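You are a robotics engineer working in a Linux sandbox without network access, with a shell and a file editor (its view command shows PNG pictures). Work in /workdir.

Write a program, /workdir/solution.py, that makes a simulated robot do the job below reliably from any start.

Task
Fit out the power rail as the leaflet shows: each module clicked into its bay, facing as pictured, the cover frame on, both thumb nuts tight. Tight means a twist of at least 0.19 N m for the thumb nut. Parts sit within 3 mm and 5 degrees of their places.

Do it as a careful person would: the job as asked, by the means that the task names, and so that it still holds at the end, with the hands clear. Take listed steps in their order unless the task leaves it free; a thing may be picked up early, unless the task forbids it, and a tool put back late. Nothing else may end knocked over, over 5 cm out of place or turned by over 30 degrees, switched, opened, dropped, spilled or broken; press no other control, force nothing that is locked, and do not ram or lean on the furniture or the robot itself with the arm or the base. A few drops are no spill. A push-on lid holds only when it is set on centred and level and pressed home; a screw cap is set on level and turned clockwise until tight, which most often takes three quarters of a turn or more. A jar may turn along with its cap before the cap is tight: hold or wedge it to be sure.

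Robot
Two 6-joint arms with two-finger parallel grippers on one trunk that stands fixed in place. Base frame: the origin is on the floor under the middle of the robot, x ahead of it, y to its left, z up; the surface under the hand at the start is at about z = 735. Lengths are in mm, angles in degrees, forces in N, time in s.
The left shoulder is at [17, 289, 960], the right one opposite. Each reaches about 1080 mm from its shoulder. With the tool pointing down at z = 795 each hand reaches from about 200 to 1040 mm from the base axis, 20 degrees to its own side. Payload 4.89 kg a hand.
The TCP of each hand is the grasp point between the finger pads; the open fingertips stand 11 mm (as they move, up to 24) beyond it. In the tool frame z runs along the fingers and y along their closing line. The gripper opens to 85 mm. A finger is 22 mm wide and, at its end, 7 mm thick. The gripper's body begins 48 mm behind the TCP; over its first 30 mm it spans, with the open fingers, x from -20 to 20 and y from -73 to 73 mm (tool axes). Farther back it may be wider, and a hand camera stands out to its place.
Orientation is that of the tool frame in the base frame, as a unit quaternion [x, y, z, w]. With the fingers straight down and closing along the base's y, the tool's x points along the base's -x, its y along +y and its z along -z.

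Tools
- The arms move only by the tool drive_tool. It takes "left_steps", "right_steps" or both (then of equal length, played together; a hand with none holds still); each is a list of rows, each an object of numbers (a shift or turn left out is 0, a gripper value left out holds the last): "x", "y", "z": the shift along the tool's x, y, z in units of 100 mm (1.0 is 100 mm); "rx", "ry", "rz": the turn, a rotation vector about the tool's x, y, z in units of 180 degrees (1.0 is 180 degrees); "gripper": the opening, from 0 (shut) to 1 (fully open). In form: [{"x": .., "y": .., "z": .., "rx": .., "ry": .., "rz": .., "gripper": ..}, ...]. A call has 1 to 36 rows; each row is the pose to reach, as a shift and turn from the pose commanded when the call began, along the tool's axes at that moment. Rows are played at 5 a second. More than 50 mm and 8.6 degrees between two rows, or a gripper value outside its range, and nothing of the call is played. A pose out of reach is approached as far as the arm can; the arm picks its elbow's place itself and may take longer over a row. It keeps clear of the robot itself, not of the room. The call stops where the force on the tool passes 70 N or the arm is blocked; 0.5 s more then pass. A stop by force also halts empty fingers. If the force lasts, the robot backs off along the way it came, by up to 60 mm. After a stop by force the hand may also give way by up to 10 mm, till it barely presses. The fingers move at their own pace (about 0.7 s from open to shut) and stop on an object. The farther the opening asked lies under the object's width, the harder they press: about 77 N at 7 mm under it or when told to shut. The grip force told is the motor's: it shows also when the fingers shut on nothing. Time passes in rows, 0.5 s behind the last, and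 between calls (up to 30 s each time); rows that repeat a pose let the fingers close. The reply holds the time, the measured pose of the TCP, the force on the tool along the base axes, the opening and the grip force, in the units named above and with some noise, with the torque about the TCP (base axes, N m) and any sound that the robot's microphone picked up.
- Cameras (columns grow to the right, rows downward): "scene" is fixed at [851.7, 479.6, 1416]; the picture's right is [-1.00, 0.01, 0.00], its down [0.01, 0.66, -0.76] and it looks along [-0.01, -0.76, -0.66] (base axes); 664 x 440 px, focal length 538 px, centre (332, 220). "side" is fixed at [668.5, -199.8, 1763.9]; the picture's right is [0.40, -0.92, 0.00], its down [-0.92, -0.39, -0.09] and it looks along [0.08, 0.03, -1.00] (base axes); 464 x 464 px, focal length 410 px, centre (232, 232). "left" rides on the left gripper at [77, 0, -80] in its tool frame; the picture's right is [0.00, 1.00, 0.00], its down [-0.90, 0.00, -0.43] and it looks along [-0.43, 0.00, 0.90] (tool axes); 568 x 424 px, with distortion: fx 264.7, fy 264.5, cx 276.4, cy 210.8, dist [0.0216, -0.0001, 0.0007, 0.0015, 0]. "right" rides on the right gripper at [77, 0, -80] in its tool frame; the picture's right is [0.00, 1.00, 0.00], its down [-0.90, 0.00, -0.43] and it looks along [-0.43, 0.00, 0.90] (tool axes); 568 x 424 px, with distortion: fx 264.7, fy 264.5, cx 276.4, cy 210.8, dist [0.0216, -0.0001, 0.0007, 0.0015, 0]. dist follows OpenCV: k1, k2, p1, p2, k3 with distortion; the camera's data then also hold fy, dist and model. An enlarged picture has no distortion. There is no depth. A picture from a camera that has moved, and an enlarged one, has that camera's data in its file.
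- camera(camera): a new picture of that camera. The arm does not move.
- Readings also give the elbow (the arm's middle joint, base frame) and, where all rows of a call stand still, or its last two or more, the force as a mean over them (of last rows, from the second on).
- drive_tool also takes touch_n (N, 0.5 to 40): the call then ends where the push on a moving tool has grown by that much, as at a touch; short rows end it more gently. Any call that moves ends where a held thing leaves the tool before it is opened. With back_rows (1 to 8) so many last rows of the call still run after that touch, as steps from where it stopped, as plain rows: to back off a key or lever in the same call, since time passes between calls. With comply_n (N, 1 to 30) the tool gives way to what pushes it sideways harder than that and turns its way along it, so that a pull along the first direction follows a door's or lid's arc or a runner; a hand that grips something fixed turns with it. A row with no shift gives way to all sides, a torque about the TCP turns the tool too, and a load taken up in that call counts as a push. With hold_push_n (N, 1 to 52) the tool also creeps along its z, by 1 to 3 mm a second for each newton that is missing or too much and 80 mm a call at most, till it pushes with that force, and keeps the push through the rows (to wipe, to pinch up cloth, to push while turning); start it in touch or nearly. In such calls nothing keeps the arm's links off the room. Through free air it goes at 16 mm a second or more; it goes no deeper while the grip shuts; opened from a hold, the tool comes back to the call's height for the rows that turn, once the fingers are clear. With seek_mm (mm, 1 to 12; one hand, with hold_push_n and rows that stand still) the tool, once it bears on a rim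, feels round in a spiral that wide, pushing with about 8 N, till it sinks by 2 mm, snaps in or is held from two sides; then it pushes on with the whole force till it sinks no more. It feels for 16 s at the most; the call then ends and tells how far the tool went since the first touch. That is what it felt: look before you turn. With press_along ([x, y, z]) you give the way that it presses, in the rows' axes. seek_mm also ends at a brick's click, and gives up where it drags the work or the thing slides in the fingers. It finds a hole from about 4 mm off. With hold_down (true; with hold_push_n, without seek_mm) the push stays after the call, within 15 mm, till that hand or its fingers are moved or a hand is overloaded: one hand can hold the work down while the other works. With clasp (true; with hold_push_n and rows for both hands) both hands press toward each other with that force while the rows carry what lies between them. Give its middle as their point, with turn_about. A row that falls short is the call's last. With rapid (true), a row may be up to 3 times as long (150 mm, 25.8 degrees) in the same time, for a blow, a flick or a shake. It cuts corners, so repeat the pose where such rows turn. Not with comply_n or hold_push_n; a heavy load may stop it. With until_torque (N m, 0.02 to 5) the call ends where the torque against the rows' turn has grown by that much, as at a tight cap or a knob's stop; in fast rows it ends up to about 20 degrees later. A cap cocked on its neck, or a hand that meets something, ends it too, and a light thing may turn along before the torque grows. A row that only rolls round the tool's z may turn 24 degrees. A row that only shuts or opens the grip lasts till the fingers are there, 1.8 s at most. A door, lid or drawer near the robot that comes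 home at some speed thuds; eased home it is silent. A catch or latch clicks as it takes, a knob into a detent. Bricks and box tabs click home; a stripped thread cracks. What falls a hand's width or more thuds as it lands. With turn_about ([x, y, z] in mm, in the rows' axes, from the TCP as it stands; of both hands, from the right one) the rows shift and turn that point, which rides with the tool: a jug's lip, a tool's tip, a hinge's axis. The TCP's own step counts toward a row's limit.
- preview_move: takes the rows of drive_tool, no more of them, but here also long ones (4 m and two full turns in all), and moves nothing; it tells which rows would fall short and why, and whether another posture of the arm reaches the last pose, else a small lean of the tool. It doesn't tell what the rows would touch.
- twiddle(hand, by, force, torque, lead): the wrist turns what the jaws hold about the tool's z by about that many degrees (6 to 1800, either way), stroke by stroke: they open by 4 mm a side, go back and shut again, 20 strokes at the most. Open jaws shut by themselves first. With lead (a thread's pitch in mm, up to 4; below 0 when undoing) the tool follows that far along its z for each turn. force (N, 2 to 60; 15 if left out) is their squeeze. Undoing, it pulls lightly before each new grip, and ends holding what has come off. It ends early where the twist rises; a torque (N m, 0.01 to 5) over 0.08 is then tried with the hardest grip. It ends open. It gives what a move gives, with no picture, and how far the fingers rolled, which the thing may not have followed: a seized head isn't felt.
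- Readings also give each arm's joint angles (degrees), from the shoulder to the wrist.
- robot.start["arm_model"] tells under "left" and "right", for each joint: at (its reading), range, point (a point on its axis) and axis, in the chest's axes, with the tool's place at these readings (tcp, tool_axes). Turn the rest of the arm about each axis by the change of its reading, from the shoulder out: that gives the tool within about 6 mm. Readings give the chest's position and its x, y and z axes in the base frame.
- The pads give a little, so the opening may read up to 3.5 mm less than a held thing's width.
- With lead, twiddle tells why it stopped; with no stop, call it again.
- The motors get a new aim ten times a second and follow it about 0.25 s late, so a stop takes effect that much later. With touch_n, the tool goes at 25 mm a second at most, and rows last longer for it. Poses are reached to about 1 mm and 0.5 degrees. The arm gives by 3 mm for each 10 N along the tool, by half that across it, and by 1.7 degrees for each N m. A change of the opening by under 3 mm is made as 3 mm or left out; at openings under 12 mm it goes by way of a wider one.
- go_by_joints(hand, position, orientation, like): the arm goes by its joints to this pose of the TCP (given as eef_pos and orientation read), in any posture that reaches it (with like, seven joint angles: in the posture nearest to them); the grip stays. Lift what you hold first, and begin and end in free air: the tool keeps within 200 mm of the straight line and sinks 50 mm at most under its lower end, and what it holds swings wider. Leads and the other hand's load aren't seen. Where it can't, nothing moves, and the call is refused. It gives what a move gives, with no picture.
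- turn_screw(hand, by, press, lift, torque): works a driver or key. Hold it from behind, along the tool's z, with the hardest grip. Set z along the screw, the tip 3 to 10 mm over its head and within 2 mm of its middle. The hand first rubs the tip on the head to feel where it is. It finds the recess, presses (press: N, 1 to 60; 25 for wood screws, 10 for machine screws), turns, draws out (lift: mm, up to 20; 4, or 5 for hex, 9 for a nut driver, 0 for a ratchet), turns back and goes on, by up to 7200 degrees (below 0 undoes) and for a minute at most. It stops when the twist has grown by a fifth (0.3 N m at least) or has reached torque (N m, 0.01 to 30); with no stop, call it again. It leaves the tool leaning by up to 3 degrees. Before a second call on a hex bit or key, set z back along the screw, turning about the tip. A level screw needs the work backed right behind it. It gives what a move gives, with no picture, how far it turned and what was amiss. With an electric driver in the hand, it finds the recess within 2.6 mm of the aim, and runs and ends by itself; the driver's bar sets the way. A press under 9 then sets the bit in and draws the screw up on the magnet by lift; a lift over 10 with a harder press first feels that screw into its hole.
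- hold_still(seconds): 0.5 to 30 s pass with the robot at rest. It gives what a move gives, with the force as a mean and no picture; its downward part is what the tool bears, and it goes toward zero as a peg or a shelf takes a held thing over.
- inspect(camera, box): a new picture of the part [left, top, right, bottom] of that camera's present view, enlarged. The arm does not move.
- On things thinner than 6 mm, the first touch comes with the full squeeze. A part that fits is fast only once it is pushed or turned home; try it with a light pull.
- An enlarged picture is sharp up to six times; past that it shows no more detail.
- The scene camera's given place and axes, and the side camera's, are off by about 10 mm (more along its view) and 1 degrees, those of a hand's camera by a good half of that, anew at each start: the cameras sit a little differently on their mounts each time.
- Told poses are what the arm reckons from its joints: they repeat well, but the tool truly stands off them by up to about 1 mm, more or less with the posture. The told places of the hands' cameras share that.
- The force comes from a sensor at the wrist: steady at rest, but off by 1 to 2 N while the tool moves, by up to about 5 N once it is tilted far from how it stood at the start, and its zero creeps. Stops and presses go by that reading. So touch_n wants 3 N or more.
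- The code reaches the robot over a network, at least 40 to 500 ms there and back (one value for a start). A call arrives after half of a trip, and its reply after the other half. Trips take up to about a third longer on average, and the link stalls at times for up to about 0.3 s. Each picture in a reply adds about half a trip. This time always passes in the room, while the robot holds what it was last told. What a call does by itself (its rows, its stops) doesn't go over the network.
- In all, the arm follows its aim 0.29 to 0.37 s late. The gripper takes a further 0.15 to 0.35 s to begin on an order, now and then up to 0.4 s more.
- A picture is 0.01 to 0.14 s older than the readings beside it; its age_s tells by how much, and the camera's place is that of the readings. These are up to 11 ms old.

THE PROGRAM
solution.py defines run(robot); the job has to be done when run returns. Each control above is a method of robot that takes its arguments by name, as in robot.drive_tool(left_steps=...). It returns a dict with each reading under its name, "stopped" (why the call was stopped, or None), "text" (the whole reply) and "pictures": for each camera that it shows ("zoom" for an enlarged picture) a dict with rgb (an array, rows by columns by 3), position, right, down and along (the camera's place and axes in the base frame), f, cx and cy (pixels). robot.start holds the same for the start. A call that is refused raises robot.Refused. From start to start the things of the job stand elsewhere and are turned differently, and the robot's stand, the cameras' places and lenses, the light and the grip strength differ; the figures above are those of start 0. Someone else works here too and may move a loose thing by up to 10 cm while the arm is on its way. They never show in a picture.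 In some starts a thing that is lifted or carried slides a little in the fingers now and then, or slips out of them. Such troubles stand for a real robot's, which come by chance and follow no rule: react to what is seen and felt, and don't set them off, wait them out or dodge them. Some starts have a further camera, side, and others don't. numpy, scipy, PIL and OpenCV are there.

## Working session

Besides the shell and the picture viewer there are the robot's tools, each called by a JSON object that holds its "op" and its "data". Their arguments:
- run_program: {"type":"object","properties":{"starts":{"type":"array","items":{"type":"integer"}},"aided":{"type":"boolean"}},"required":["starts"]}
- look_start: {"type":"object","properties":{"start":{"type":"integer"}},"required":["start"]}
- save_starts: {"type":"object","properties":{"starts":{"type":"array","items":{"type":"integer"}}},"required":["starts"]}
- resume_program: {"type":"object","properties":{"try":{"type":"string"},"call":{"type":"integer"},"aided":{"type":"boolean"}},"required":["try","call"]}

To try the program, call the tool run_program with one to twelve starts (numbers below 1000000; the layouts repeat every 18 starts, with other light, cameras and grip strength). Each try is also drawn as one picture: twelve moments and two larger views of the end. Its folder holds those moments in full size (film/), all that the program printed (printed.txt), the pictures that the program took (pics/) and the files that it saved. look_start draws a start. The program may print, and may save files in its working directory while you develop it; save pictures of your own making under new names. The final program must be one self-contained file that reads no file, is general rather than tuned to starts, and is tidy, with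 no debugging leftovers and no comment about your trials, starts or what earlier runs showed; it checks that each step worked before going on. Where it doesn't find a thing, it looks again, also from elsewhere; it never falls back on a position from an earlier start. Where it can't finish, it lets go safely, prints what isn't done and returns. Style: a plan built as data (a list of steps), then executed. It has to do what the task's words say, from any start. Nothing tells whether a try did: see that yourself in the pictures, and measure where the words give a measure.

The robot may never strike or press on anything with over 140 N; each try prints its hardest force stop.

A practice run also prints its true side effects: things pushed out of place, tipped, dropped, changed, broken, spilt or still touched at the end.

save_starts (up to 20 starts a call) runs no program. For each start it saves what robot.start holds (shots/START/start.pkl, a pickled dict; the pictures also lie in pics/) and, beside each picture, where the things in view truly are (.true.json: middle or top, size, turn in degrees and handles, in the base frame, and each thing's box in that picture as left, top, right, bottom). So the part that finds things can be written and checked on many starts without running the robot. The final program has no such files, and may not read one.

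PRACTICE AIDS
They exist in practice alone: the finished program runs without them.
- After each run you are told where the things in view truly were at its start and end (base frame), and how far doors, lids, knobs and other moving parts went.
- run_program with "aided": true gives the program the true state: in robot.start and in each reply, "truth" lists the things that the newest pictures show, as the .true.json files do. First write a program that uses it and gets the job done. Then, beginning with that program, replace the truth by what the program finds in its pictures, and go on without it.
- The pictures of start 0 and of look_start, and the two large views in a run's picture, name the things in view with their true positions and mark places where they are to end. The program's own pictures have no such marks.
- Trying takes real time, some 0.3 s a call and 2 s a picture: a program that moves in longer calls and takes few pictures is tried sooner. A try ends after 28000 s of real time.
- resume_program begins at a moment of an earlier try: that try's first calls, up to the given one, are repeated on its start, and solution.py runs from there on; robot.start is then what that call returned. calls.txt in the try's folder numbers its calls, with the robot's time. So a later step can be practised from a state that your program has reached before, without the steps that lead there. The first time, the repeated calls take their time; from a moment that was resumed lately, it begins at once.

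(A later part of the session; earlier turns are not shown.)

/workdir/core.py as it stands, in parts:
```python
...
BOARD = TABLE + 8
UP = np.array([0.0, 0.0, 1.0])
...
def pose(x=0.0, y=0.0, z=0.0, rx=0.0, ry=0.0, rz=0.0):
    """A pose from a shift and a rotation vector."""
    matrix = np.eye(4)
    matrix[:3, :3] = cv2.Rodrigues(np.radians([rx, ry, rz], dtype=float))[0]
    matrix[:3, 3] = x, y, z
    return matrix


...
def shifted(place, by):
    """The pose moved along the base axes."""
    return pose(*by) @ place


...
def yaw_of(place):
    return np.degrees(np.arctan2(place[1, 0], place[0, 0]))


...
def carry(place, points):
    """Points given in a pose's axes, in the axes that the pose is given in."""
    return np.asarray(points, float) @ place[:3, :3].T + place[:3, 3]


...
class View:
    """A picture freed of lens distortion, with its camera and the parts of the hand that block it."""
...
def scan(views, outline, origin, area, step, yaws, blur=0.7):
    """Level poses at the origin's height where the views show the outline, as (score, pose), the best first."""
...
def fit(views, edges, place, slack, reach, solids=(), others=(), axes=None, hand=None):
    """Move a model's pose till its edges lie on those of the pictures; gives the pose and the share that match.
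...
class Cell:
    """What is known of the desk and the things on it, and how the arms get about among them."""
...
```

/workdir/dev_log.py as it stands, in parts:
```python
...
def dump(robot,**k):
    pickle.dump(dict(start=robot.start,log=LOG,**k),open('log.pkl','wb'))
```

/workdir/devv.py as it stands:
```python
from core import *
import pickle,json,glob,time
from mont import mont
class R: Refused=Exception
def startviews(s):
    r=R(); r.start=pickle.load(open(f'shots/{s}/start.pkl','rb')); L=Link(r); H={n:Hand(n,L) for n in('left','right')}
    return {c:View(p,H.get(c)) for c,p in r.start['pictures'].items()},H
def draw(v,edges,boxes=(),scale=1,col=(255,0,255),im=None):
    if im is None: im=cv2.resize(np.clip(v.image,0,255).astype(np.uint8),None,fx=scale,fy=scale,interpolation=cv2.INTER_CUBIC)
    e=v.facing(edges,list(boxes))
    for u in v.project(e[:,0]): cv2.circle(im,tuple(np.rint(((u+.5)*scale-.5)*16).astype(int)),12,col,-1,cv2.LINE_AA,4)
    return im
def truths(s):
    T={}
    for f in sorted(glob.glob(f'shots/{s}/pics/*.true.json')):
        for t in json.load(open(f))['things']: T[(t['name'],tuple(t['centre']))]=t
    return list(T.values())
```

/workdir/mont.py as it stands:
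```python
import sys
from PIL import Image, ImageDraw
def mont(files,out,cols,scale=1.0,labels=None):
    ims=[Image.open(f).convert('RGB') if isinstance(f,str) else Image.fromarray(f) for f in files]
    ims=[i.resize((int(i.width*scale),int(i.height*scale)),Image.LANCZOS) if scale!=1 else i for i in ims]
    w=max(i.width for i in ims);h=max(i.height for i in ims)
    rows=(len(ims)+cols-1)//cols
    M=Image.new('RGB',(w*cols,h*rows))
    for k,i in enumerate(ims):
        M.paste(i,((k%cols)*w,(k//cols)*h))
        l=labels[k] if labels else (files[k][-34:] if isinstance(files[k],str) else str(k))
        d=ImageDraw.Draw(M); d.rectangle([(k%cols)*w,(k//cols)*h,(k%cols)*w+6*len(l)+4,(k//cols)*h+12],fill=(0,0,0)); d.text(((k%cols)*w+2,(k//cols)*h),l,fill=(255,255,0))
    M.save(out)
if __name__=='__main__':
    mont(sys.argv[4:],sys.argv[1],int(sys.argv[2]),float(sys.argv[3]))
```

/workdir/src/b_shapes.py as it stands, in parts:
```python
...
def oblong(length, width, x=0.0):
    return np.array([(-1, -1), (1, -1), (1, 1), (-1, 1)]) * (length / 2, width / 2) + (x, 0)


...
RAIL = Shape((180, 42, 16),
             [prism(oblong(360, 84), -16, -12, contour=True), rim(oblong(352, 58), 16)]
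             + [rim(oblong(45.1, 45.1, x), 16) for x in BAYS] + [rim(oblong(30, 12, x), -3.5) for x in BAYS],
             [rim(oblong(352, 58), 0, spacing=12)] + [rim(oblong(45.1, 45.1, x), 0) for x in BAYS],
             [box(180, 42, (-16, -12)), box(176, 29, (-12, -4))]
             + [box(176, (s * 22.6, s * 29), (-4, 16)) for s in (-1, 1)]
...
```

```bash
cd /workdir && cat >> devv.py <<'E'
def load(run):
    d=pickle.load(open(f'runs/{run}/log.pkl','rb')); r=R(); r.start=d['start']; c=Cell(r); H={h.name:h for h in c.hands}
    out=[]
    for e in d['log']:
        c.link.readings=e['readings']; p=dict(e['picture']); p['rgb']=cv2.imdecode(p['rgb'],1)
        v=View(p,H[e['hand']]); v.tag=e['tag']; v.truth=e['truth']; v.err=e['err']; v.tool=H[e['hand']].tool; out.append(v)
    c.desk=d.get('desk')
    return c,d,out
def truedesk(s):
    T=[t for t in truths(s%18) if t['name']=='red porch'][0]
    return pose(*T['centre'][:2],rz=T['yaw']+90)@pose(-197,-757)
RUN9=[0,2,3,4,5,9,10,12,13,14,15,16]
E
cat > k5.py <<'E'
from devv import *
from scipy.optimize import least_squares
def spot(c,v,around,area,yaws,heights):
    cands=[x for dz in heights for x in scan([v],RAIL.top,shifted(around,(16+dz)*UP),area,2.5,yaws)[:2]]
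    cands.sort(key=lambda x:-x[0])
    fits=[fit([v],RAIL.edges,shifted(p,-16*UP),(10,10,10,1,1,3),5,RAIL.solids) for _,p in cands[:3]]
    return max(fits,key=lambda f:f[1]),[round(float(f[1]),2) for f in fits]
corners=np.column_stack([oblong(300,80),[10]*4])
res={}
for s in RUN9:
    c,d,V=load(f'009_start{s}'); t=time.time()
    T=[t for t in truths(s) if t['name']=='power rail'][0]
    rail=None
    for tags in(('over','cal'),('cal2',)):
        views=[];seen=[];log=[]
        for v in [v for v in V if v.tag in tags]:
            h=v.hand
            if rail is None: (p,sh),al=spot(c,v,shifted(c.desk,(BOARD+16)*UP),((150,480),(180,680)),np.arange(0,180,2),(-24,-12,0,12,24)); rail=p
            else: (p,sh),al=spot(c,v,rail,((-30,30),(-30,30)),np.arange(-3,3.1,1.5),(-24,-12,0,12,24) if not views else (0,))
            log.append(al[:2])
            views.append(v); seen.append(carry(inv(v.camera)@p,corners))
            def miss(x):
                R_=carry(pose(x[6],x[7],BOARD+16,rz=x[8]),corners)
                return np.concatenate([(carry(w.told@pose(*x[:6]),q)-R_).ravel() for w,q in zip(views,seen)]+[x[:6]/(10,10,20,1,1,1)])
            r=least_squares(miss,[0]*6+[*rail[:2,3],yaw_of(rail)]); x=r.x
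            h.mount_error=pose(*x[:6]); rail=pose(x[6],x[7],BOARD+16,rz=x[8])
        print(s,h.name,(x[6:8]-T['centre'][:2]).round(1),round((x[8]-T['yaw']+90)%180-90,2),x[:6].round(1),'true mount',(h.mount@h.mount_error)[:3,3].round(0),'rms',round(np.sqrt((r.fun**2).mean()),2),round(time.time()-t,1),log[0],min(l[0] for l in log))
        res[s,h.name]=h.mount_error
pickle.dump(res,open('errs9.pkl','wb'))
E
python3 k5.py
```

```text
0 right [0.3 0.3] 0.02 [-2.4 -5.3  2.   0.2  0.3 -0.1] true mount [ 81.  -3. -77.] rms 0.38 4.8 [1.0, 0.88] 0.89
0 left [0.3 0.6] -0.05 [-1.9 -0.7  3.  -0.4 -0.5 -0.7] true mount [ 76.  -2. -76.] rms 0.58 5.5 [0.99, 0.99] 0.96
2 right [ 0.5 -0. ] 0.19 [ 0.3  5.4 -0.7  0.1  0.1 -0.1] true mount [ 72.   0. -84.] rms 0.93 4.6 [0.87, 0.99] 0.86
2 left [0.4 1.4] 0.02 [ 1.2 -3.6  0.5 -0.2  1.   0.4] true mount [ 80.   2. -78.] rms 0.54 5.2 [0.99, 0.74] 0.97
3 right [0.1 0.2] -0.07 [ -2.7  -2.6 -24.6   0.2   0.3   0.2] true mount [ 86.  -3. -92.] rms 0.57 4.4 [0.99, 0.82] 0.93
3 left [0.  0.2] 0.09 [-0.3 -0.1 14.4 -0.6  0.4  0.3] true mount [ 70.  -0. -67.] rms 0.57 5.0 [0.99, 0.99] 0.96
4 right [0.1 0.3] -0.07 [-8.6 -1.4  6.1 -0.1 -0.   0. ] true mount [ 76.  -9. -74.] rms 0.41 4.4 [0.99, 0.89] 0.94
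4 left [-0.9  1.7] 0.04 [0.3 7.1 9.8 0.1 0.2 0.4] true mount [ 66.  -0. -74.] rms 0.9 5.0 [0.99, 0.67] 0.87
5 right [ 0.2 -0. ] 0.19 [-10.1  -2.7  -4.7   0.1  -0.6  -0. ] true mount [ 82. -10. -84.] rms 0.68 4.3 [0.98, 0.89] 0.91
5 left [-0.6 -0.4] 0.32 [-4.6  2.  13.7 -0.3 -0.1 -0.2] true mount [ 69.  -4. -68.] rms 1.13 5.0 [0.89, 0.62] 0.55
9 right [0.7 0.5] -0.14 [-4.6  5.5 -8.4 -0.1 -0.2  0.2] true mount [ 76.  -5. -91.] rms 0.61 4.3 [0.97, 0.97] 0.95
9 left [0.4 1.6] -0.29 [-0.4  3.7 -7.6 -0.4 -0.1 -0.2] true mount [ 76.  -1. -88.] rms 0.54 4.9 [0.98, 0.98] 0.98
10 right [0.1 1. ] 0.23 [ 5.4 -1.  -5.   0.2 -0.  -0.4] true mount [ 80.   6. -85.] rms 1.02 4.2 [0.98, 0.98] 0.82
10 left [-0.1 -0.2] 0.03 [-0.6 -2.8  4.   0.5 -0.1  0. ] true mount [ 78.  -1. -75.] rms 0.51 4.9 [0.99, 0.73] 0.97
12 right [0.7 0.3] -0.27 [ 5.9  5.   8.8 -0.   0.2  0.9] true mount [ 69.   6. -75.] rms 0.97 4.3 [1.0, 0.91] 0.6
12 left [-1.2  0.6] -0.19 [  3.   -1.3 -14.3   0.2   0.1   0.7] true mount [ 84.   3. -92.] rms 0.47 4.9 [0.99, 0.87] 0.97
13 right [ 0.2 -0.1] 0.01 [-0.7  2.   5.1  0.  -0.2 -0.3] true mount [ 73.  -0. -77.] rms 0.33 4.2 [0.99, 0.99] 0.97
13 left [ 0.3 -1.2] -0.04 [ 0.3  0.8 -9.7 -0.1 -0.1  0.1] true mount [ 81.  -0. -89.] rms 0.36 4.8 [0.98, 0.98] 0.97
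14 right [-0.1 -0.7] -0.09 [  1.9 -11.6   3.5   0.8  -0.    0.6] true mount [ 85.   2. -73.] rms 0.46 4.3 [1.0, 0.91] 0.97
14 left [0.4 0.3] -0.06 [ 2.7 -0.5  7.7  0.2  0.5  0.4] true mount [ 75.   3. -72.] rms 0.39 4.9 [0.99, 0.65] 0.98
15 left [0.4 1.2] -0.79 [ 4.7  0.9  7.2  0.4 -0.5  1.5] true mount [ 72.   4. -73.] rms 1.37 4.3 [0.97, 0.97] 0.54
15 right [-1.1  1.1] 0.25 [ 5.9  1.5 -2.7 -0.4  0.1 -0.2] true mount [ 77.   6. -84.] rms 0.58 4.9 [0.86, 0.9] 0.86
16 right [-0.1  0.3] 0.17 [-2.4  6.5  7.6  0.3  0.4 -0. ] true mount [ 69.  -3. -76.] rms 0.54 4.3 [0.97, 0.87] 0.88
16 left [-0.3  0.1] -0.05 [-4.8 -0.   6.  -0.1  0.2  0. ] true mount [ 74.  -5. -74.] rms 0.46 4.9 [0.99, 0.99] 0.98
```

```bash
cd /workdir && ls && wc -l src/* && cat build.sh && cat src/a_geom.py src/b_shapes.py
```

```text
base.py
build.sh
core.py
dev.py
dev_log.py
devv.py
errs9.pkl
fit1.py
fit2.py
k1.py
k2.py
k3.py
k4.py
k5.py
m0.npy
m1.npy
mont.py
pics
runs
shots
solution.py
src
start0
t1.py
t2.py
t3.py
t4.py
t5.py
t6.py
truth.py
v
  103 src/a_geom.py
   98 src/b_shapes.py
  159 src/c_vision.py
  168 src/d_arm.py
  157 src/e_cell.py
  685 total
#!/bin/bash
# build.sh [tail files...] : core.py = all of src, solution.py = core + tails
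cd /workdir; cat src/[a-z]_*.py > core.py; cat core.py "$@" > solution.py
"""Fit out the power rail: six modules, the cover frame and two thumb nuts.

The hand cameras find every part by matching its edges to a model.  Grasps and paths are chosen with a model of
the arms and the desk, and each step is checked by sight and by feel before the next one begins.
Lengths are in mm, angles in degrees, poses are 4 x 4 matrices in the base frame.
"""
import functools
import itertools
import math

import cv2
import numpy as np
from numpy.linalg import inv, norm
from scipy.spatial.transform import Rotation

TABLE = 735.0
BOARD = TABLE + 8
UP = np.array([0.0, 0.0, 1.0])


class Retry(Exception):
    """An attempt has failed, but the step may be tried again."""


# ---------------------------------------------------------------- geometry

def pose(x=0.0, y=0.0, z=0.0, rx=0.0, ry=0.0, rz=0.0):
    """A pose from a shift and a rotation vector."""
    matrix = np.eye(4)
    matrix[:3, :3] = cv2.Rodrigues(np.radians([rx, ry, rz], dtype=float))[0]
    matrix[:3, 3] = x, y, z
    return matrix


def from_axes(x, z, origin):
    matrix = np.eye(4)
    matrix[:3] = np.column_stack([x, np.cross(z, x), z, origin])
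    return matrix


def shifted(place, by):
    """The pose moved along the base axes."""
    return pose(*by) @ place


def turn_of(place):
    """The rotation vector of a pose."""
    return np.degrees(Rotation.from_matrix(place[:3, :3]).as_rotvec())


def yaw_of(place):
    return np.degrees(np.arctan2(place[1, 0], place[0, 0]))


def tilt_of(place):
    return np.degrees(np.arccos(np.clip(place[2, 2], -1, 1)))


def apart(a, b):
    """Distance and angle between two poses."""
    return norm(a[:3, 3] - b[:3, 3]), norm(turn_of(inv(a) @ b))


def carry(place, points):
    """Points given in a pose's axes, in the axes that the pose is given in."""
    return np.asarray(points, float) @ place[:3, :3].T + place[:3, 3]


def unit(vectors):
    return vectors / (norm(vectors, axis=-1, keepdims=True) + 1e-12)


def box(x, y, z):
    """A box as the map of the cube [-1, 1]^3 onto it; each argument is a range or half a centred one."""
    low, high = np.array([sorted(r) if np.ndim(r) else (-r, r) for r in (x, y, z)], float).T
    matrix = np.diag([*(high - low) / 2, 1.0])
    matrix[:3, 3] = (high + low) / 2
    return matrix


def clearance(ours, theirs, enough=25.0):
    """The least gap between two sets of boxes, by their separating axes; no more than `enough`."""
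    half = norm(theirs[:, :3, :3], axis=1)
    offset = ours[:, None, :3, 3] - theirs[None, :, :3, 3]
    local = np.einsum("nmi,mij->nmj", offset, theirs[:, :3, :3] / half[:, None])
    rough = norm(np.maximum(abs(local) - half, 0), axis=2) - norm(ours[:, :3, :3], axis=(1, 2))[:, None]
    i, j = np.nonzero(rough < enough)
    if not len(i):
        return enough
    a, b = ours[i, :3, :3].swapaxes(1, 2), theirs[j, :3, :3].swapaxes(1, 2)
    axes = unit(np.concatenate([a, b, np.cross(a[:, :, None], b[:, None]).reshape(-1, 9, 3)], axis=1))
    reach = abs(axes @ np.concatenate([a, b], axis=1).swapaxes(1, 2)).sum(2)
    return min(enough, (abs(axes @ offset[i, j, :, None])[..., 0] - reach).max(1).min())


def hidden(points, eye, boxes):
    """Which of the points lie behind one of the boxes, seen from the eye."""
    into = inv(boxes)
    start = into[:, :3, :3] @ eye + into[:, :3, 3]
    ray = np.einsum("mij,nj->nmi", into[:, :3, :3], points - eye) + 1e-12
    near, far = (-1 - start) / ray, (1 - start) / ray
    enter, leave = np.minimum(near, far).max(2), np.maximum(near, far).min(2)
    return ((enter < leave) & (leave > 0) & (enter < 1 - 1.5 / norm(points - eye, axis=1)[:, None])).any(1)


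# ---------------------------------------------------------------- models of the things

def edge(a, b, faces=(UP, UP), contour=False, spacing=5.0):
    """Points along an edge: each has its place, the edge's way, the two faces' normals and a flag.

    A contour edge lies between faces of one colour, so it shows only where one of them is turned away."""
    a, b = np.array(a, float), np.array(b, float)
    count = max(1, round(norm(b - a) / spacing))
    rest = [unit(b - a), *faces, [contour] * 3]
    return np.array([[a + (b - a) * (i + 1) / (count + 1), *rest] for i in range(count)], float)


def rim(corners, z, face=UP, outward=1, **how):
    """The edges of a level polygon whose corners run anticlockwise."""
    corners = np.column_stack([corners, [z] * len(corners)])
    sides = zip(corners, np.roll(corners, -1, axis=0))
    return np.concatenate([edge(a, b, (face, outward * unit(np.cross(b - a, UP))), **how) for a, b in sides])


def prism(corners, low, high, outward=1, **how):
    """All edges of an upright prism, or with outward = -1 of such a hole."""
    corners = np.array(corners, float)
    ways = unit(np.roll(corners, -1, axis=0) - corners)
    normals = outward * np.column_stack([ways[:, 1], -ways[:, 0], 0 * ways[:, 0]])
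    upright = dict(how, contour=how.get("contour") or len(corners) > 4)
    posts = [edge([*c, low], [*c, high], (normals[i - 1], normals[i]), **upright) for i, c in enumerate(corners)]
    return np.concatenate([rim(corners, high, UP, outward, **how), rim(corners, low, -UP, outward, **how), *posts])


def oblong(length, width, x=0.0):
    return np.array([(-1, -1), (1, -1), (1, 1), (-1, 1)]) * (length / 2, width / 2) + (x, 0)


def disc(radius, x=0.0, sides=32):
    turns = np.arange(sides) * 2 * np.pi / sides
    return radius * np.column_stack([np.cos(turns), np.sin(turns)]) + (x, 0)


def placed(place, edges):
    moved = edges.copy()
    moved[:, :4] = edges[:, :4] @ place[:3, :3].T
    moved[:, 0] += place[:3, 3]
    return moved


class Shape:
    """Half sizes about the middle, solid boxes, visible edges, and the edges that lie in the top face."""

    def __init__(self, half, edges, top, solids=None):
        self.half = np.array(half, float)
        self.edges = np.concatenate(edges)
        self.top = np.concatenate(top)
        self.solids = np.array(solids or [box(*half)])


BAYS = 48.0 * (np.arange(6) - 2.5)
STUDS = (-160.0, 160.0)
STUD_TOP = 42.0
MODULE = Shape((22, 22, 19), [prism(oblong(44, 44), -19, 19, spacing=3)], [rim(oblong(44, 44), 0, spacing=2)])
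NUT = Shape((13, 13, 8),
            [prism(disc(13), -8, 8, spacing=3), rim(disc(3.35, sides=12), 8), rim(disc(3.35, sides=12), -8, -UP)],
            [rim(disc(13), 0), rim(disc(3.35, sides=12), 0)])
FRAME = Shape((176, 29, 7),
              [prism(oblong(352, 58), -7, 7, contour=True), prism(oblong(287, 47), -7, 7, -1, contour=True)],
              [rim(oblong(352, 58), 0), rim(oblong(287, 47), 0)],
              [box(176, (s * 23.5, s * 29), 7) for s in (-1, 1)] + [box((s * 143.5, s * 176), 29, 7) for s in (-1, 1)])
RAIL = Shape((180, 42, 16),
             [prism(oblong(360, 84), -16, -12, contour=True), rim(oblong(352, 58), 16)]
             + [rim(oblong(45.1, 45.1, x), 16) for x in BAYS] + [rim(oblong(30, 12, x), -3.5) for x in BAYS],
             [rim(oblong(352, 58), 0, spacing=12)] + [rim(oblong(45.1, 45.1, x), 0) for x in BAYS],
             [box(180, 42, (-16, -12)), box(176, 29, (-12, -4))]
             + [box(176, (s * 22.6, s * 29), (-4, 16)) for s in (-1, 1)]
             + [box((s * 142.6, s * 176), 29, (-4, 16)) for s in (-1, 1)]
             + [box((x + 22.6, x + 25.4), 29, (-4, 16)) for x in BAYS[:-1]]
             + [box((x - 3, x + 3), 3, (16, STUD_TOP)) for x in STUDS])

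MAT = Shape((170, 260, 4), [prism(oblong(340, 520), -4, 4, contour=True, spacing=10)],
            [rim(oblong(340, 520), 0, spacing=10)])

# The desk's axes: x runs from its front edge to the leaflet, y from the side wall to the neighbouring kit.
DESK_EDGES = np.concatenate([edge((*a, z), (*b, z), spacing=spacing) for a, b, z, spacing in (
    ((0, 40), (0, 1000), TABLE, 10), ((40, 0), (600, 0), TABLE, 10),
    ((0, 33), (31, 33), TABLE, 3), ((31, 0), (31, 33), TABLE, 3),
    ((157, 715), (490, 715), TABLE + 4, 10), ((157, 715), (157, 1100), TABLE + 4, 10))])
DESK_OUTLINE = np.concatenate([DESK_EDGES, placed(pose(327, 430), MAT.top)])
DESK_SOLIDS = np.array([
    box((0, 800), (0, 1700), (TABLE - 60, TABLE)),                   # desk top
    box((0, 800), (-200, 0), (0, 2000)),                             # side wall
    box((-1200, 31), (-200, 33), (0, 2000)),                         # corner post and partition
    pose(x=499, z=TABLE, ry=36) @ box((0, 150), (215, 1400), (0, 335)),  # leaflets
    box((140, 600), (716, 1700), (TABLE, TABLE + 51)),               # the kit, rising to the left
    box((140, 600), (800, 1700), (TABLE, TABLE + 67)),
    box((140, 600), (910, 1700), (TABLE, TABLE + 195))])
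WORK_AREA = ((0, 500), (0, 720))
CRUISE = TABLE + 78
CLUTTER = box(*WORK_AREA, (TABLE, CRUISE - 8))
```

```bash
cd /workdir && cat src/c_vision.py src/d_arm.py
```

```text
# ---------------------------------------------------------------- vision

def told_camera(picture):
    along = unit(np.asarray(picture["along"], float))
    return from_axes(unit(np.cross(picture["down"], along)), along, picture["position"])


class View:
    """A picture freed of lens distortion, with its camera and the parts of the hand that block it."""

    def __init__(self, picture, hand=None):
        self.hand = hand
        self.told = told_camera(picture)
        if hand:
            self.told[:3, 3] += hand.tool[:3, 3] - (self.told @ inv(hand.mount))[:3, 3]
        self.blinds = hand.tool @ finger_boxes(hand.width) if hand else np.empty((0, 4, 4))
        self.lens = np.array([[picture["f"], 0, picture["cx"] - 0.5],
                              [0, picture.get("fy", picture["f"]), picture["cy"] - 0.5], [0, 0, 1]])
        image = np.asarray(picture["rgb"], np.float32)
        if picture.get("dist") is not None:
            maps = cv2.initUndistortRectifyMap(self.lens, np.asarray(picture["dist"], float), None, self.lens,
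                                               image.shape[1::-1], cv2.CV_32FC1)
            image = cv2.remap(image, *maps, cv2.INTER_CUBIC, borderMode=cv2.BORDER_REPLICATE)
        self.image = cv2.GaussianBlur(image, (0, 0), 0.7)
        self.noise = 0.5 + float(np.percentile(norm(self.image[:, 2:] - self.image[:, :-2], axis=2), 35))

    @property
    def camera(self):
        return self.told @ self.hand.mount_error if self.hand else self.told

    def project(self, points):
        rays = carry(inv(self.camera), points) @ self.lens.T
        return rays[..., :2] / np.maximum(rays[..., 2:], 1e-3)

    def sees(self, points, boxes=(), border=4):
        pixels = self.project(points)
        seen = ((pixels > border) & (pixels < np.array(self.image.shape[1::-1]) - 1 - border)).all(1)
        boxes = np.array([*self.blinds, *boxes])
        if len(boxes) and seen.any():
            seen[seen] = ~hidden(points[seen], self.camera[:3, 3], boxes)
        return seen

    def sample(self, pixels):
        return cv2.remap(self.image, np.float32(np.atleast_3d(pixels.T).T), None, cv2.INTER_LINEAR,
                         borderMode=cv2.BORDER_REPLICATE)

    def colours(self, points):
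        return self.sample(self.project(points)).reshape(-1, 3)

    def facing(self, edges, boxes):
        """Those of the edge points that should show in this picture."""
        sight = unit(self.camera[:3, 3] - edges[:, 0])
        front = np.einsum("nkj,nj->nk", edges[:, 2:4], sight)
        shows = (front.max(1) > 0) & ((front.min(1) <= 0) | (edges[:, 4, 0] == 0))
        edges = edges[shows & (abs((sight * edges[:, 1]).sum(1)) < 0.95)]
        return edges[self.sees(edges[:, 0], boxes)]

    def find_edges(self, edges, reach):
        """For each edge point: the way across it, how far along that the picture has it, and a pixel's size."""
        rays = edges[:, 0] - self.camera[:3, 3]
        across = unit(np.cross(rays, edges[:, 1]))
        pixel = norm(rays, axis=1) / self.lens[0, 0]
        middle = self.project(edges[:, 0])
        step = self.project(edges[:, 0] + across * pixel[:, None]) - middle
        along = unit(self.project(edges[:, 0] + edges[:, 1]) - middle)
        width = max(2.0, reach / np.median(pixel))
        offsets = np.arange(-int(2 * width) - 3, int(2 * width) + 4) / 2
        line = middle[:, None] + offsets[:, None] * step[:, None]
        before, here, after = (self.sample(line + side * along[:, None]) for side in (-1.5, 0, 1.5))
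        profile = (before + here + after) / 3
        slope = norm(profile[:, 4:] - profile[:, :-4], axis=2)
        askew = norm(after - before, axis=2)[:, 3:-3]
        left, peak, right = slope[:, :-2], slope[:, 1:-1], slope[:, 2:]
        valid = (peak >= left) & (peak > right) & (peak > 2 * self.noise) & (peak > askew)
        merit = valid * np.sqrt(peak) * np.exp(-(offsets[3:-3] / width) ** 2)
        best = np.arange(len(edges)), merit.argmax(1)
        nudge = (right - left)[best] / (4 * (2 * peak - left - right)[best] + 1e-6)
        return across, np.where(valid[best], (offsets[3:-3][best[1]] + nudge) * pixel, np.nan), pixel

    def edge_field(self, grid, step):
        """Direction and strength of the picture's edges on a level grid, as doubled-angle complex numbers."""
        pixels = self.project(grid)
        scale = norm(pixels[len(grid) // 2, 1:] - pixels[len(grid) // 2, :-1], axis=1)
        flat = cv2.GaussianBlur(self.sample(pixels), (0, 0), 0.7)
        slope = cv2.Sobel(flat, cv2.CV_32F, 1, 0, scale=0.25) + 1j * cv2.Sobel(flat, cv2.CV_32F, 0, 1, scale=0.25)
        field = (slope * slope).sum(2)
        coarse = grid[::4, ::4]
        seen = self.sees(coarse.reshape(-1, 3)).reshape(coarse.shape[:2]).astype(np.uint8)
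        seen = cv2.resize(cv2.erode(seen, np.ones((3, 3))), grid.shape[1::-1], interpolation=cv2.INTER_NEAREST)
        return seen * field / (abs(field) + (3 * self.noise) ** 2)


def scan(views, outline, origin, area, step, yaws, blur=0.7):
    """Level poses at the origin's height where the views show the outline, as (score, pose), the best first."""
    margin = int(norm(outline[:, 0, :2], axis=1).max() / step) + 2
    xs, ys = (np.arange(low - margin * step, high + margin * step, step) for low, high in area)
    grid = carry(origin, np.stack([*np.meshgrid(xs, ys), np.zeros((len(ys), len(xs)))], axis=2))
    field = sum(view.edge_field(grid, step) for view in views) / len(views)
    parts = [cv2.GaussianBlur(np.float32(part), (0, 0), blur) for part in (field.real, field.imag)]
    scores = []
    for yaw in yaws:
        turned = placed(pose(rz=yaw), outline)
        cells = tuple(np.rint(turned[:, 0, 1::-1] / step).astype(int).T + margin)
        kernel = np.zeros((2 * margin + 1,) * 2, complex)
        np.add.at(kernel, cells, -(turned[:, 1, 0] + 1j * turned[:, 1, 1]) ** 2 / len(outline))
        score = sum(cv2.filter2D(p, -1, np.float32(k)) for p, k in zip(parts, (kernel.real, kernel.imag)))
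        scores.append(score[margin:-margin, margin:-margin])
    best, which = np.max(scores, axis=0), np.argmax(scores, axis=0)
    peaks = np.argwhere(best == cv2.dilate(best, np.ones((9, 9))))
    peaks = sorted(peaks, key=lambda at: -best[tuple(at)])[:30]
    return [(best[j, i], origin @ pose(xs[i + margin], ys[j + margin], rz=yaws[which[j, i]])) for j, i in peaks]


def fit(views, edges, place, slack, reach, solids=(), others=(), axes=None, hand=None):
    """Move a model's pose till its edges lie on those of the pictures; gives the pose and the share that match.

    `slack` is how far it may be off along and about the axes (the base's, if none are given).  With a hand, the
    mount of that hand's camera is corrected too."""
    slack = np.array([*slack, *([4, 4, 4, 0.6, 0.6, 0.6] if hand else [])], float)
    gone = np.zeros(len(slack))
    axes = np.eye(4) if axes is None else pose(0, 0, 0, *turn_of(axes))
    share = 0.0
    for width in np.geomspace(reach, 1.0, 3 + int(reach / 1.5)).tolist() + [1.0]:
        pivot = shifted(axes, place[:3, 3])
        boxes = [*others, *(place @ solid for solid in solids)]
        rows, misses, sizes = [], [], []
        for view in views:
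            shown = view.facing(placed(place, edges), boxes)
            if len(shown):
                across, miss, pixel = view.find_edges(shown, width)
                row = levers(pivot, shown[:, 0], across)
                if hand:
                    row = np.hstack([row, -levers(view.camera, shown[:, 0], across) * (view.hand is hand)])
                rows.append(row), misses.append(miss), sizes.append(pixel)
        if sum(map(len, rows)) < 12:
            return place, 0.0
        rows, misses, sizes = map(np.concatenate, (rows, misses, sizes))
        found = ~np.isnan(misses)
        spread = np.hypot(sizes, 0.5)
        share = np.mean(found & (abs(np.nan_to_num(misses)) < spread))
        rows, misses, spread = rows[found], misses[found], spread[found]
        change = np.zeros(len(slack))
        for _ in range(6):
            weight = 1 / (spread ** 2 * (1 + ((misses - rows @ change) / (0.4 * np.maximum(spread, width))) ** 2) ** 2)
            normal = (rows.T * weight) @ rows + np.diag(slack ** -2)
            change = np.linalg.solve(normal, (rows.T * weight) @ misses - gone / slack ** 2)
        gone += change
        place = pivot @ pose(*change[:6]) @ inv(pivot) @ place
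        if hand:
            hand.mount_error = hand.mount_error @ pose(*change[6:])
    return place, share


def levers(pivot, points, ways):
    """How far the points move along their ways for each mm and degree that they move along and about a pose."""
    moments = np.radians(np.cross(points - pivot[:3, 3], ways))
    return np.hstack([ways @ pivot[:3, :3], moments @ pivot[:3, :3]])


# ---------------------------------------------------------------- the arms

UPPER_ARM, FOREARM, SIDESTEP, WRIST, TOOL = 425.0, 392.2, 133.3, 100.0, 242.0
JOINT_RANGE = np.array([(-165, 165), (-90, 108), (10, 160), (-60, 268), (12, 165), (-168, 168)])
DOWN = pose(ry=180)


def fingertip(opening):
    """How far the fingertips stand beyond the TCP."""
    return np.interp(opening, (26, 44, 60, 85), (24, 22, 19, 11))


@functools.lru_cache(maxsize=None)
def finger_boxes(opening):
    tip, half = fingertip(opening), opening / 2
    parts = ((11, 0, 7.5, 38, 0), (9, 0, 13.5, 42, 6), (18, -2, 34, 62, 40))
    fingers = [box(x, (s * (half + inner), s * (half + outer)), (tip - start, tip - end))
               for x, inner, outer, start, end in parts for s in (-1, 1)]
    return np.array([*fingers, box(20, 64 + opening / 8, (-92, -46))])


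class Hand:
    """One arm with its gripper and camera: its model, its latest readings and its moves."""

    def __init__(self, name, link):
        self.name, self.link = name, link
        self.side = 1 if name == "right" else -1
        start = link.robot.start
        self.base = np.add(start["chest position"], start["arm_model"][name]["point"][0])
        self.mount = inv(self.tool) @ told_camera(start["pictures"][name])
        self.mount_error = np.eye(4)
        self.calibrated = False
        self.held, self.hold = None, np.eye(4)
        x, _, z = self.mount[:3, 3]
        self.body = np.array([box(40, 44, (-160, -93)), box((-59, -28), 21, (-124, -80)),
                              box((36, x + 25), 22, (z - 48, z + 8))])

    def read(self, what):
        return np.array(self.link.readings[f"{self.name}_{what}"], float)

    @property
    def tool(self):
        return pose(*self.read("eef_pos"), *Rotation.from_quat(self.read("orientation")).as_rotvec(degrees=True))

    @property
    def width(self):
        return round(float(self.read("grip_width")))

    @property
    def joints(self):
        return np.delete(self.read("joint angles"), 2)

    def solve(self, tool):
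        """The joint angles for a pose of the tool, elbow up; None if it is out of reach."""
        x, z = tool[:3, 0], tool[:3, 2]
        wrist = tool[:3, 3] - TOOL * z - self.base
        radius = math.hypot(*wrist[:2])
        if radius < 2 * SIDESTEP:
            return None
        heading = math.atan2(wrist[1], wrist[0]) - self.side * math.asin(SIDESTEP / radius)
        out = np.array([math.cos(heading), math.sin(heading), 0])
        sideways = np.array([-out[1], out[0], 0])
        slope = math.atan2(z @ out, -z[2])
        knuckle = math.cos(slope) * out + math.sin(slope) * UP
        ahead, above = (wrist - WRIST * knuckle) @ out, wrist[2] - WRIST * knuckle[2]
        bend = (ahead ** 2 + above ** 2 - UPPER_ARM ** 2 - FOREARM ** 2) / (2 * UPPER_ARM * FOREARM)
        if abs(bend) > 1:
            return None
        elbow = math.acos(bend)
        shoulder = math.atan2(ahead, above) - math.atan2(FOREARM * math.sin(elbow), UPPER_ARM + FOREARM * bend)
        roll = math.atan2(knuckle @ tool[:3, 1], -knuckle @ x)
        joints = np.degrees([self.side * heading, shoulder, elbow, shoulder + elbow + slope,
                             math.acos(self.side * z @ sideways), self.side * roll])
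        return joints if ((joints > JOINT_RANGE[:, 0]) & (joints < JOINT_RANGE[:, 1])).all() else None

    def links(self, joints):
        """The poses of the forearm, the wrist's two joints and the tool."""
        swing, shoulder, elbow, pitch, lean, roll = joints
        upper = pose(*self.base, rz=self.side * swing) @ pose(ry=shoulder)
        fore = upper @ pose(z=UPPER_ARM, ry=elbow)
        knuckle = fore @ pose(y=self.side * SIDESTEP, z=FOREARM, ry=-pitch)
        wrist = knuckle @ pose(x=WRIST, rx=self.side * (90 - lean)) @ DOWN
        return fore, knuckle, wrist, wrist @ pose(z=TOOL, rz=self.side * roll)

    def boxes(self, joints, opening, load=None):
        """Boxes round the arm, the hand and the solids that it carries (given in the tool's axes)."""
        fore, knuckle, wrist, tool = self.links(joints)
        arm = [fore @ FOREARM_BOX, knuckle @ KNUCKLE_BOX, wrist @ WRIST_BOX]
        carried = () if load is None else tool @ load
        return np.array([*arm, *(tool @ self.body), *(tool @ finger_boxes(opening)), *carried])

    def drive(self, poses, opening=None, **options):
        """Play the poses as rows, in as few calls as may be; gives the last reply."""
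        poses = list(poses)
        while True:
            back = inv(self.tool)
            rows = []
            while poses and len(rows) < 36 and norm(turn_of(back @ poses[0])) < 170:
                step = back @ poses.pop(0)
                rows.append(row(step[:3, 3], turn_of(step), opening))
            reply = self.play(rows, **options)
            if not poses or reply["stopped"]:
                return reply

    def play(self, rows, **options):
        return self.link.call("drive_tool", **{f"{self.name}_steps": rows}, **options)

    def straight(self, goal, pace=30.0, opening=None, **options):
        """Move on a straight line, `pace` mm a row."""
        start = self.tool
        step = inv(start) @ goal
        way = np.array([*step[:3, 3], *turn_of(step)])
        count = int(max(norm(way[:3]) / pace, norm(way[3:]) / 6)) + 1
        return self.drive([start @ pose(*way * min(1, i / count)) for i in range(1, count + 3)], opening, **options)

    def settle(self, goal, within=0.4):
        for _ in range(3):
            distance, angle = apart(self.tool, goal)
            if distance < within and angle < within / 2:
                break
            self.straight(goal)

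    def grip(self, opening):
        """Shut or open the fingers; gives the opening that they reach."""
        self.play([row(opening=opening)] * 4)
        return float(self.read("grip_width"))

    def look(self, at=None, zoom=2.0):
        """A picture from the hand's camera; enlarged round a point, if one is given."""
        if at is None:
            return View(self.link.call("camera", camera=self.name)["pictures"][self.name], self)
        whole = self.link.robot.start["pictures"][self.name]
        size = np.array(whole["rgb"].shape[1::-1])
        ray = carry(inv(self.tool @ self.mount @ self.mount_error), at)
        middle = whole["f"] * ray[:2] / ray[2] + (whole["cx"], whole["cy"])
        corner = np.clip(middle - size / zoom / 2, 0, size - size / zoom)
        frame = [int(v) for v in (*corner, *(corner + size / zoom))]
        return View(self.link.call("inspect", camera=self.name, box=frame)["pictures"]["zoom"], self)


FOREARM_BOX = box(56, 68, (-50, FOREARM + 45))
KNUCKLE_BOX = box((-62, 60), 48, 48)
WRIST_BOX = box(46, 46, (-62, 90))


def row(shift=(0, 0, 0), turn=(0, 0, 0), opening=None):
    values = dict(zip(("x", "y", "z", "rx", "ry", "rz"), (*np.divide(shift, 100), *np.divide(turn, 180))))
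    if opening is not None:
        values["gripper"] = min(1.0, opening / 85)
    return {key: float(value) for key, value in values.items()}


class Link:
    """Calls the robot and keeps its latest readings."""

    def __init__(self, robot):
        self.robot, self.readings = robot, robot.start

    def call(self, control, **arguments):
        try:
            reply = getattr(self.robot, control)(**arguments)
        except self.robot.Refused as refusal:
            raise Retry(f"{control} was refused: {refusal}") from refusal
        if "left_eef_pos" in reply:
            self.readings = reply
        return reply
```

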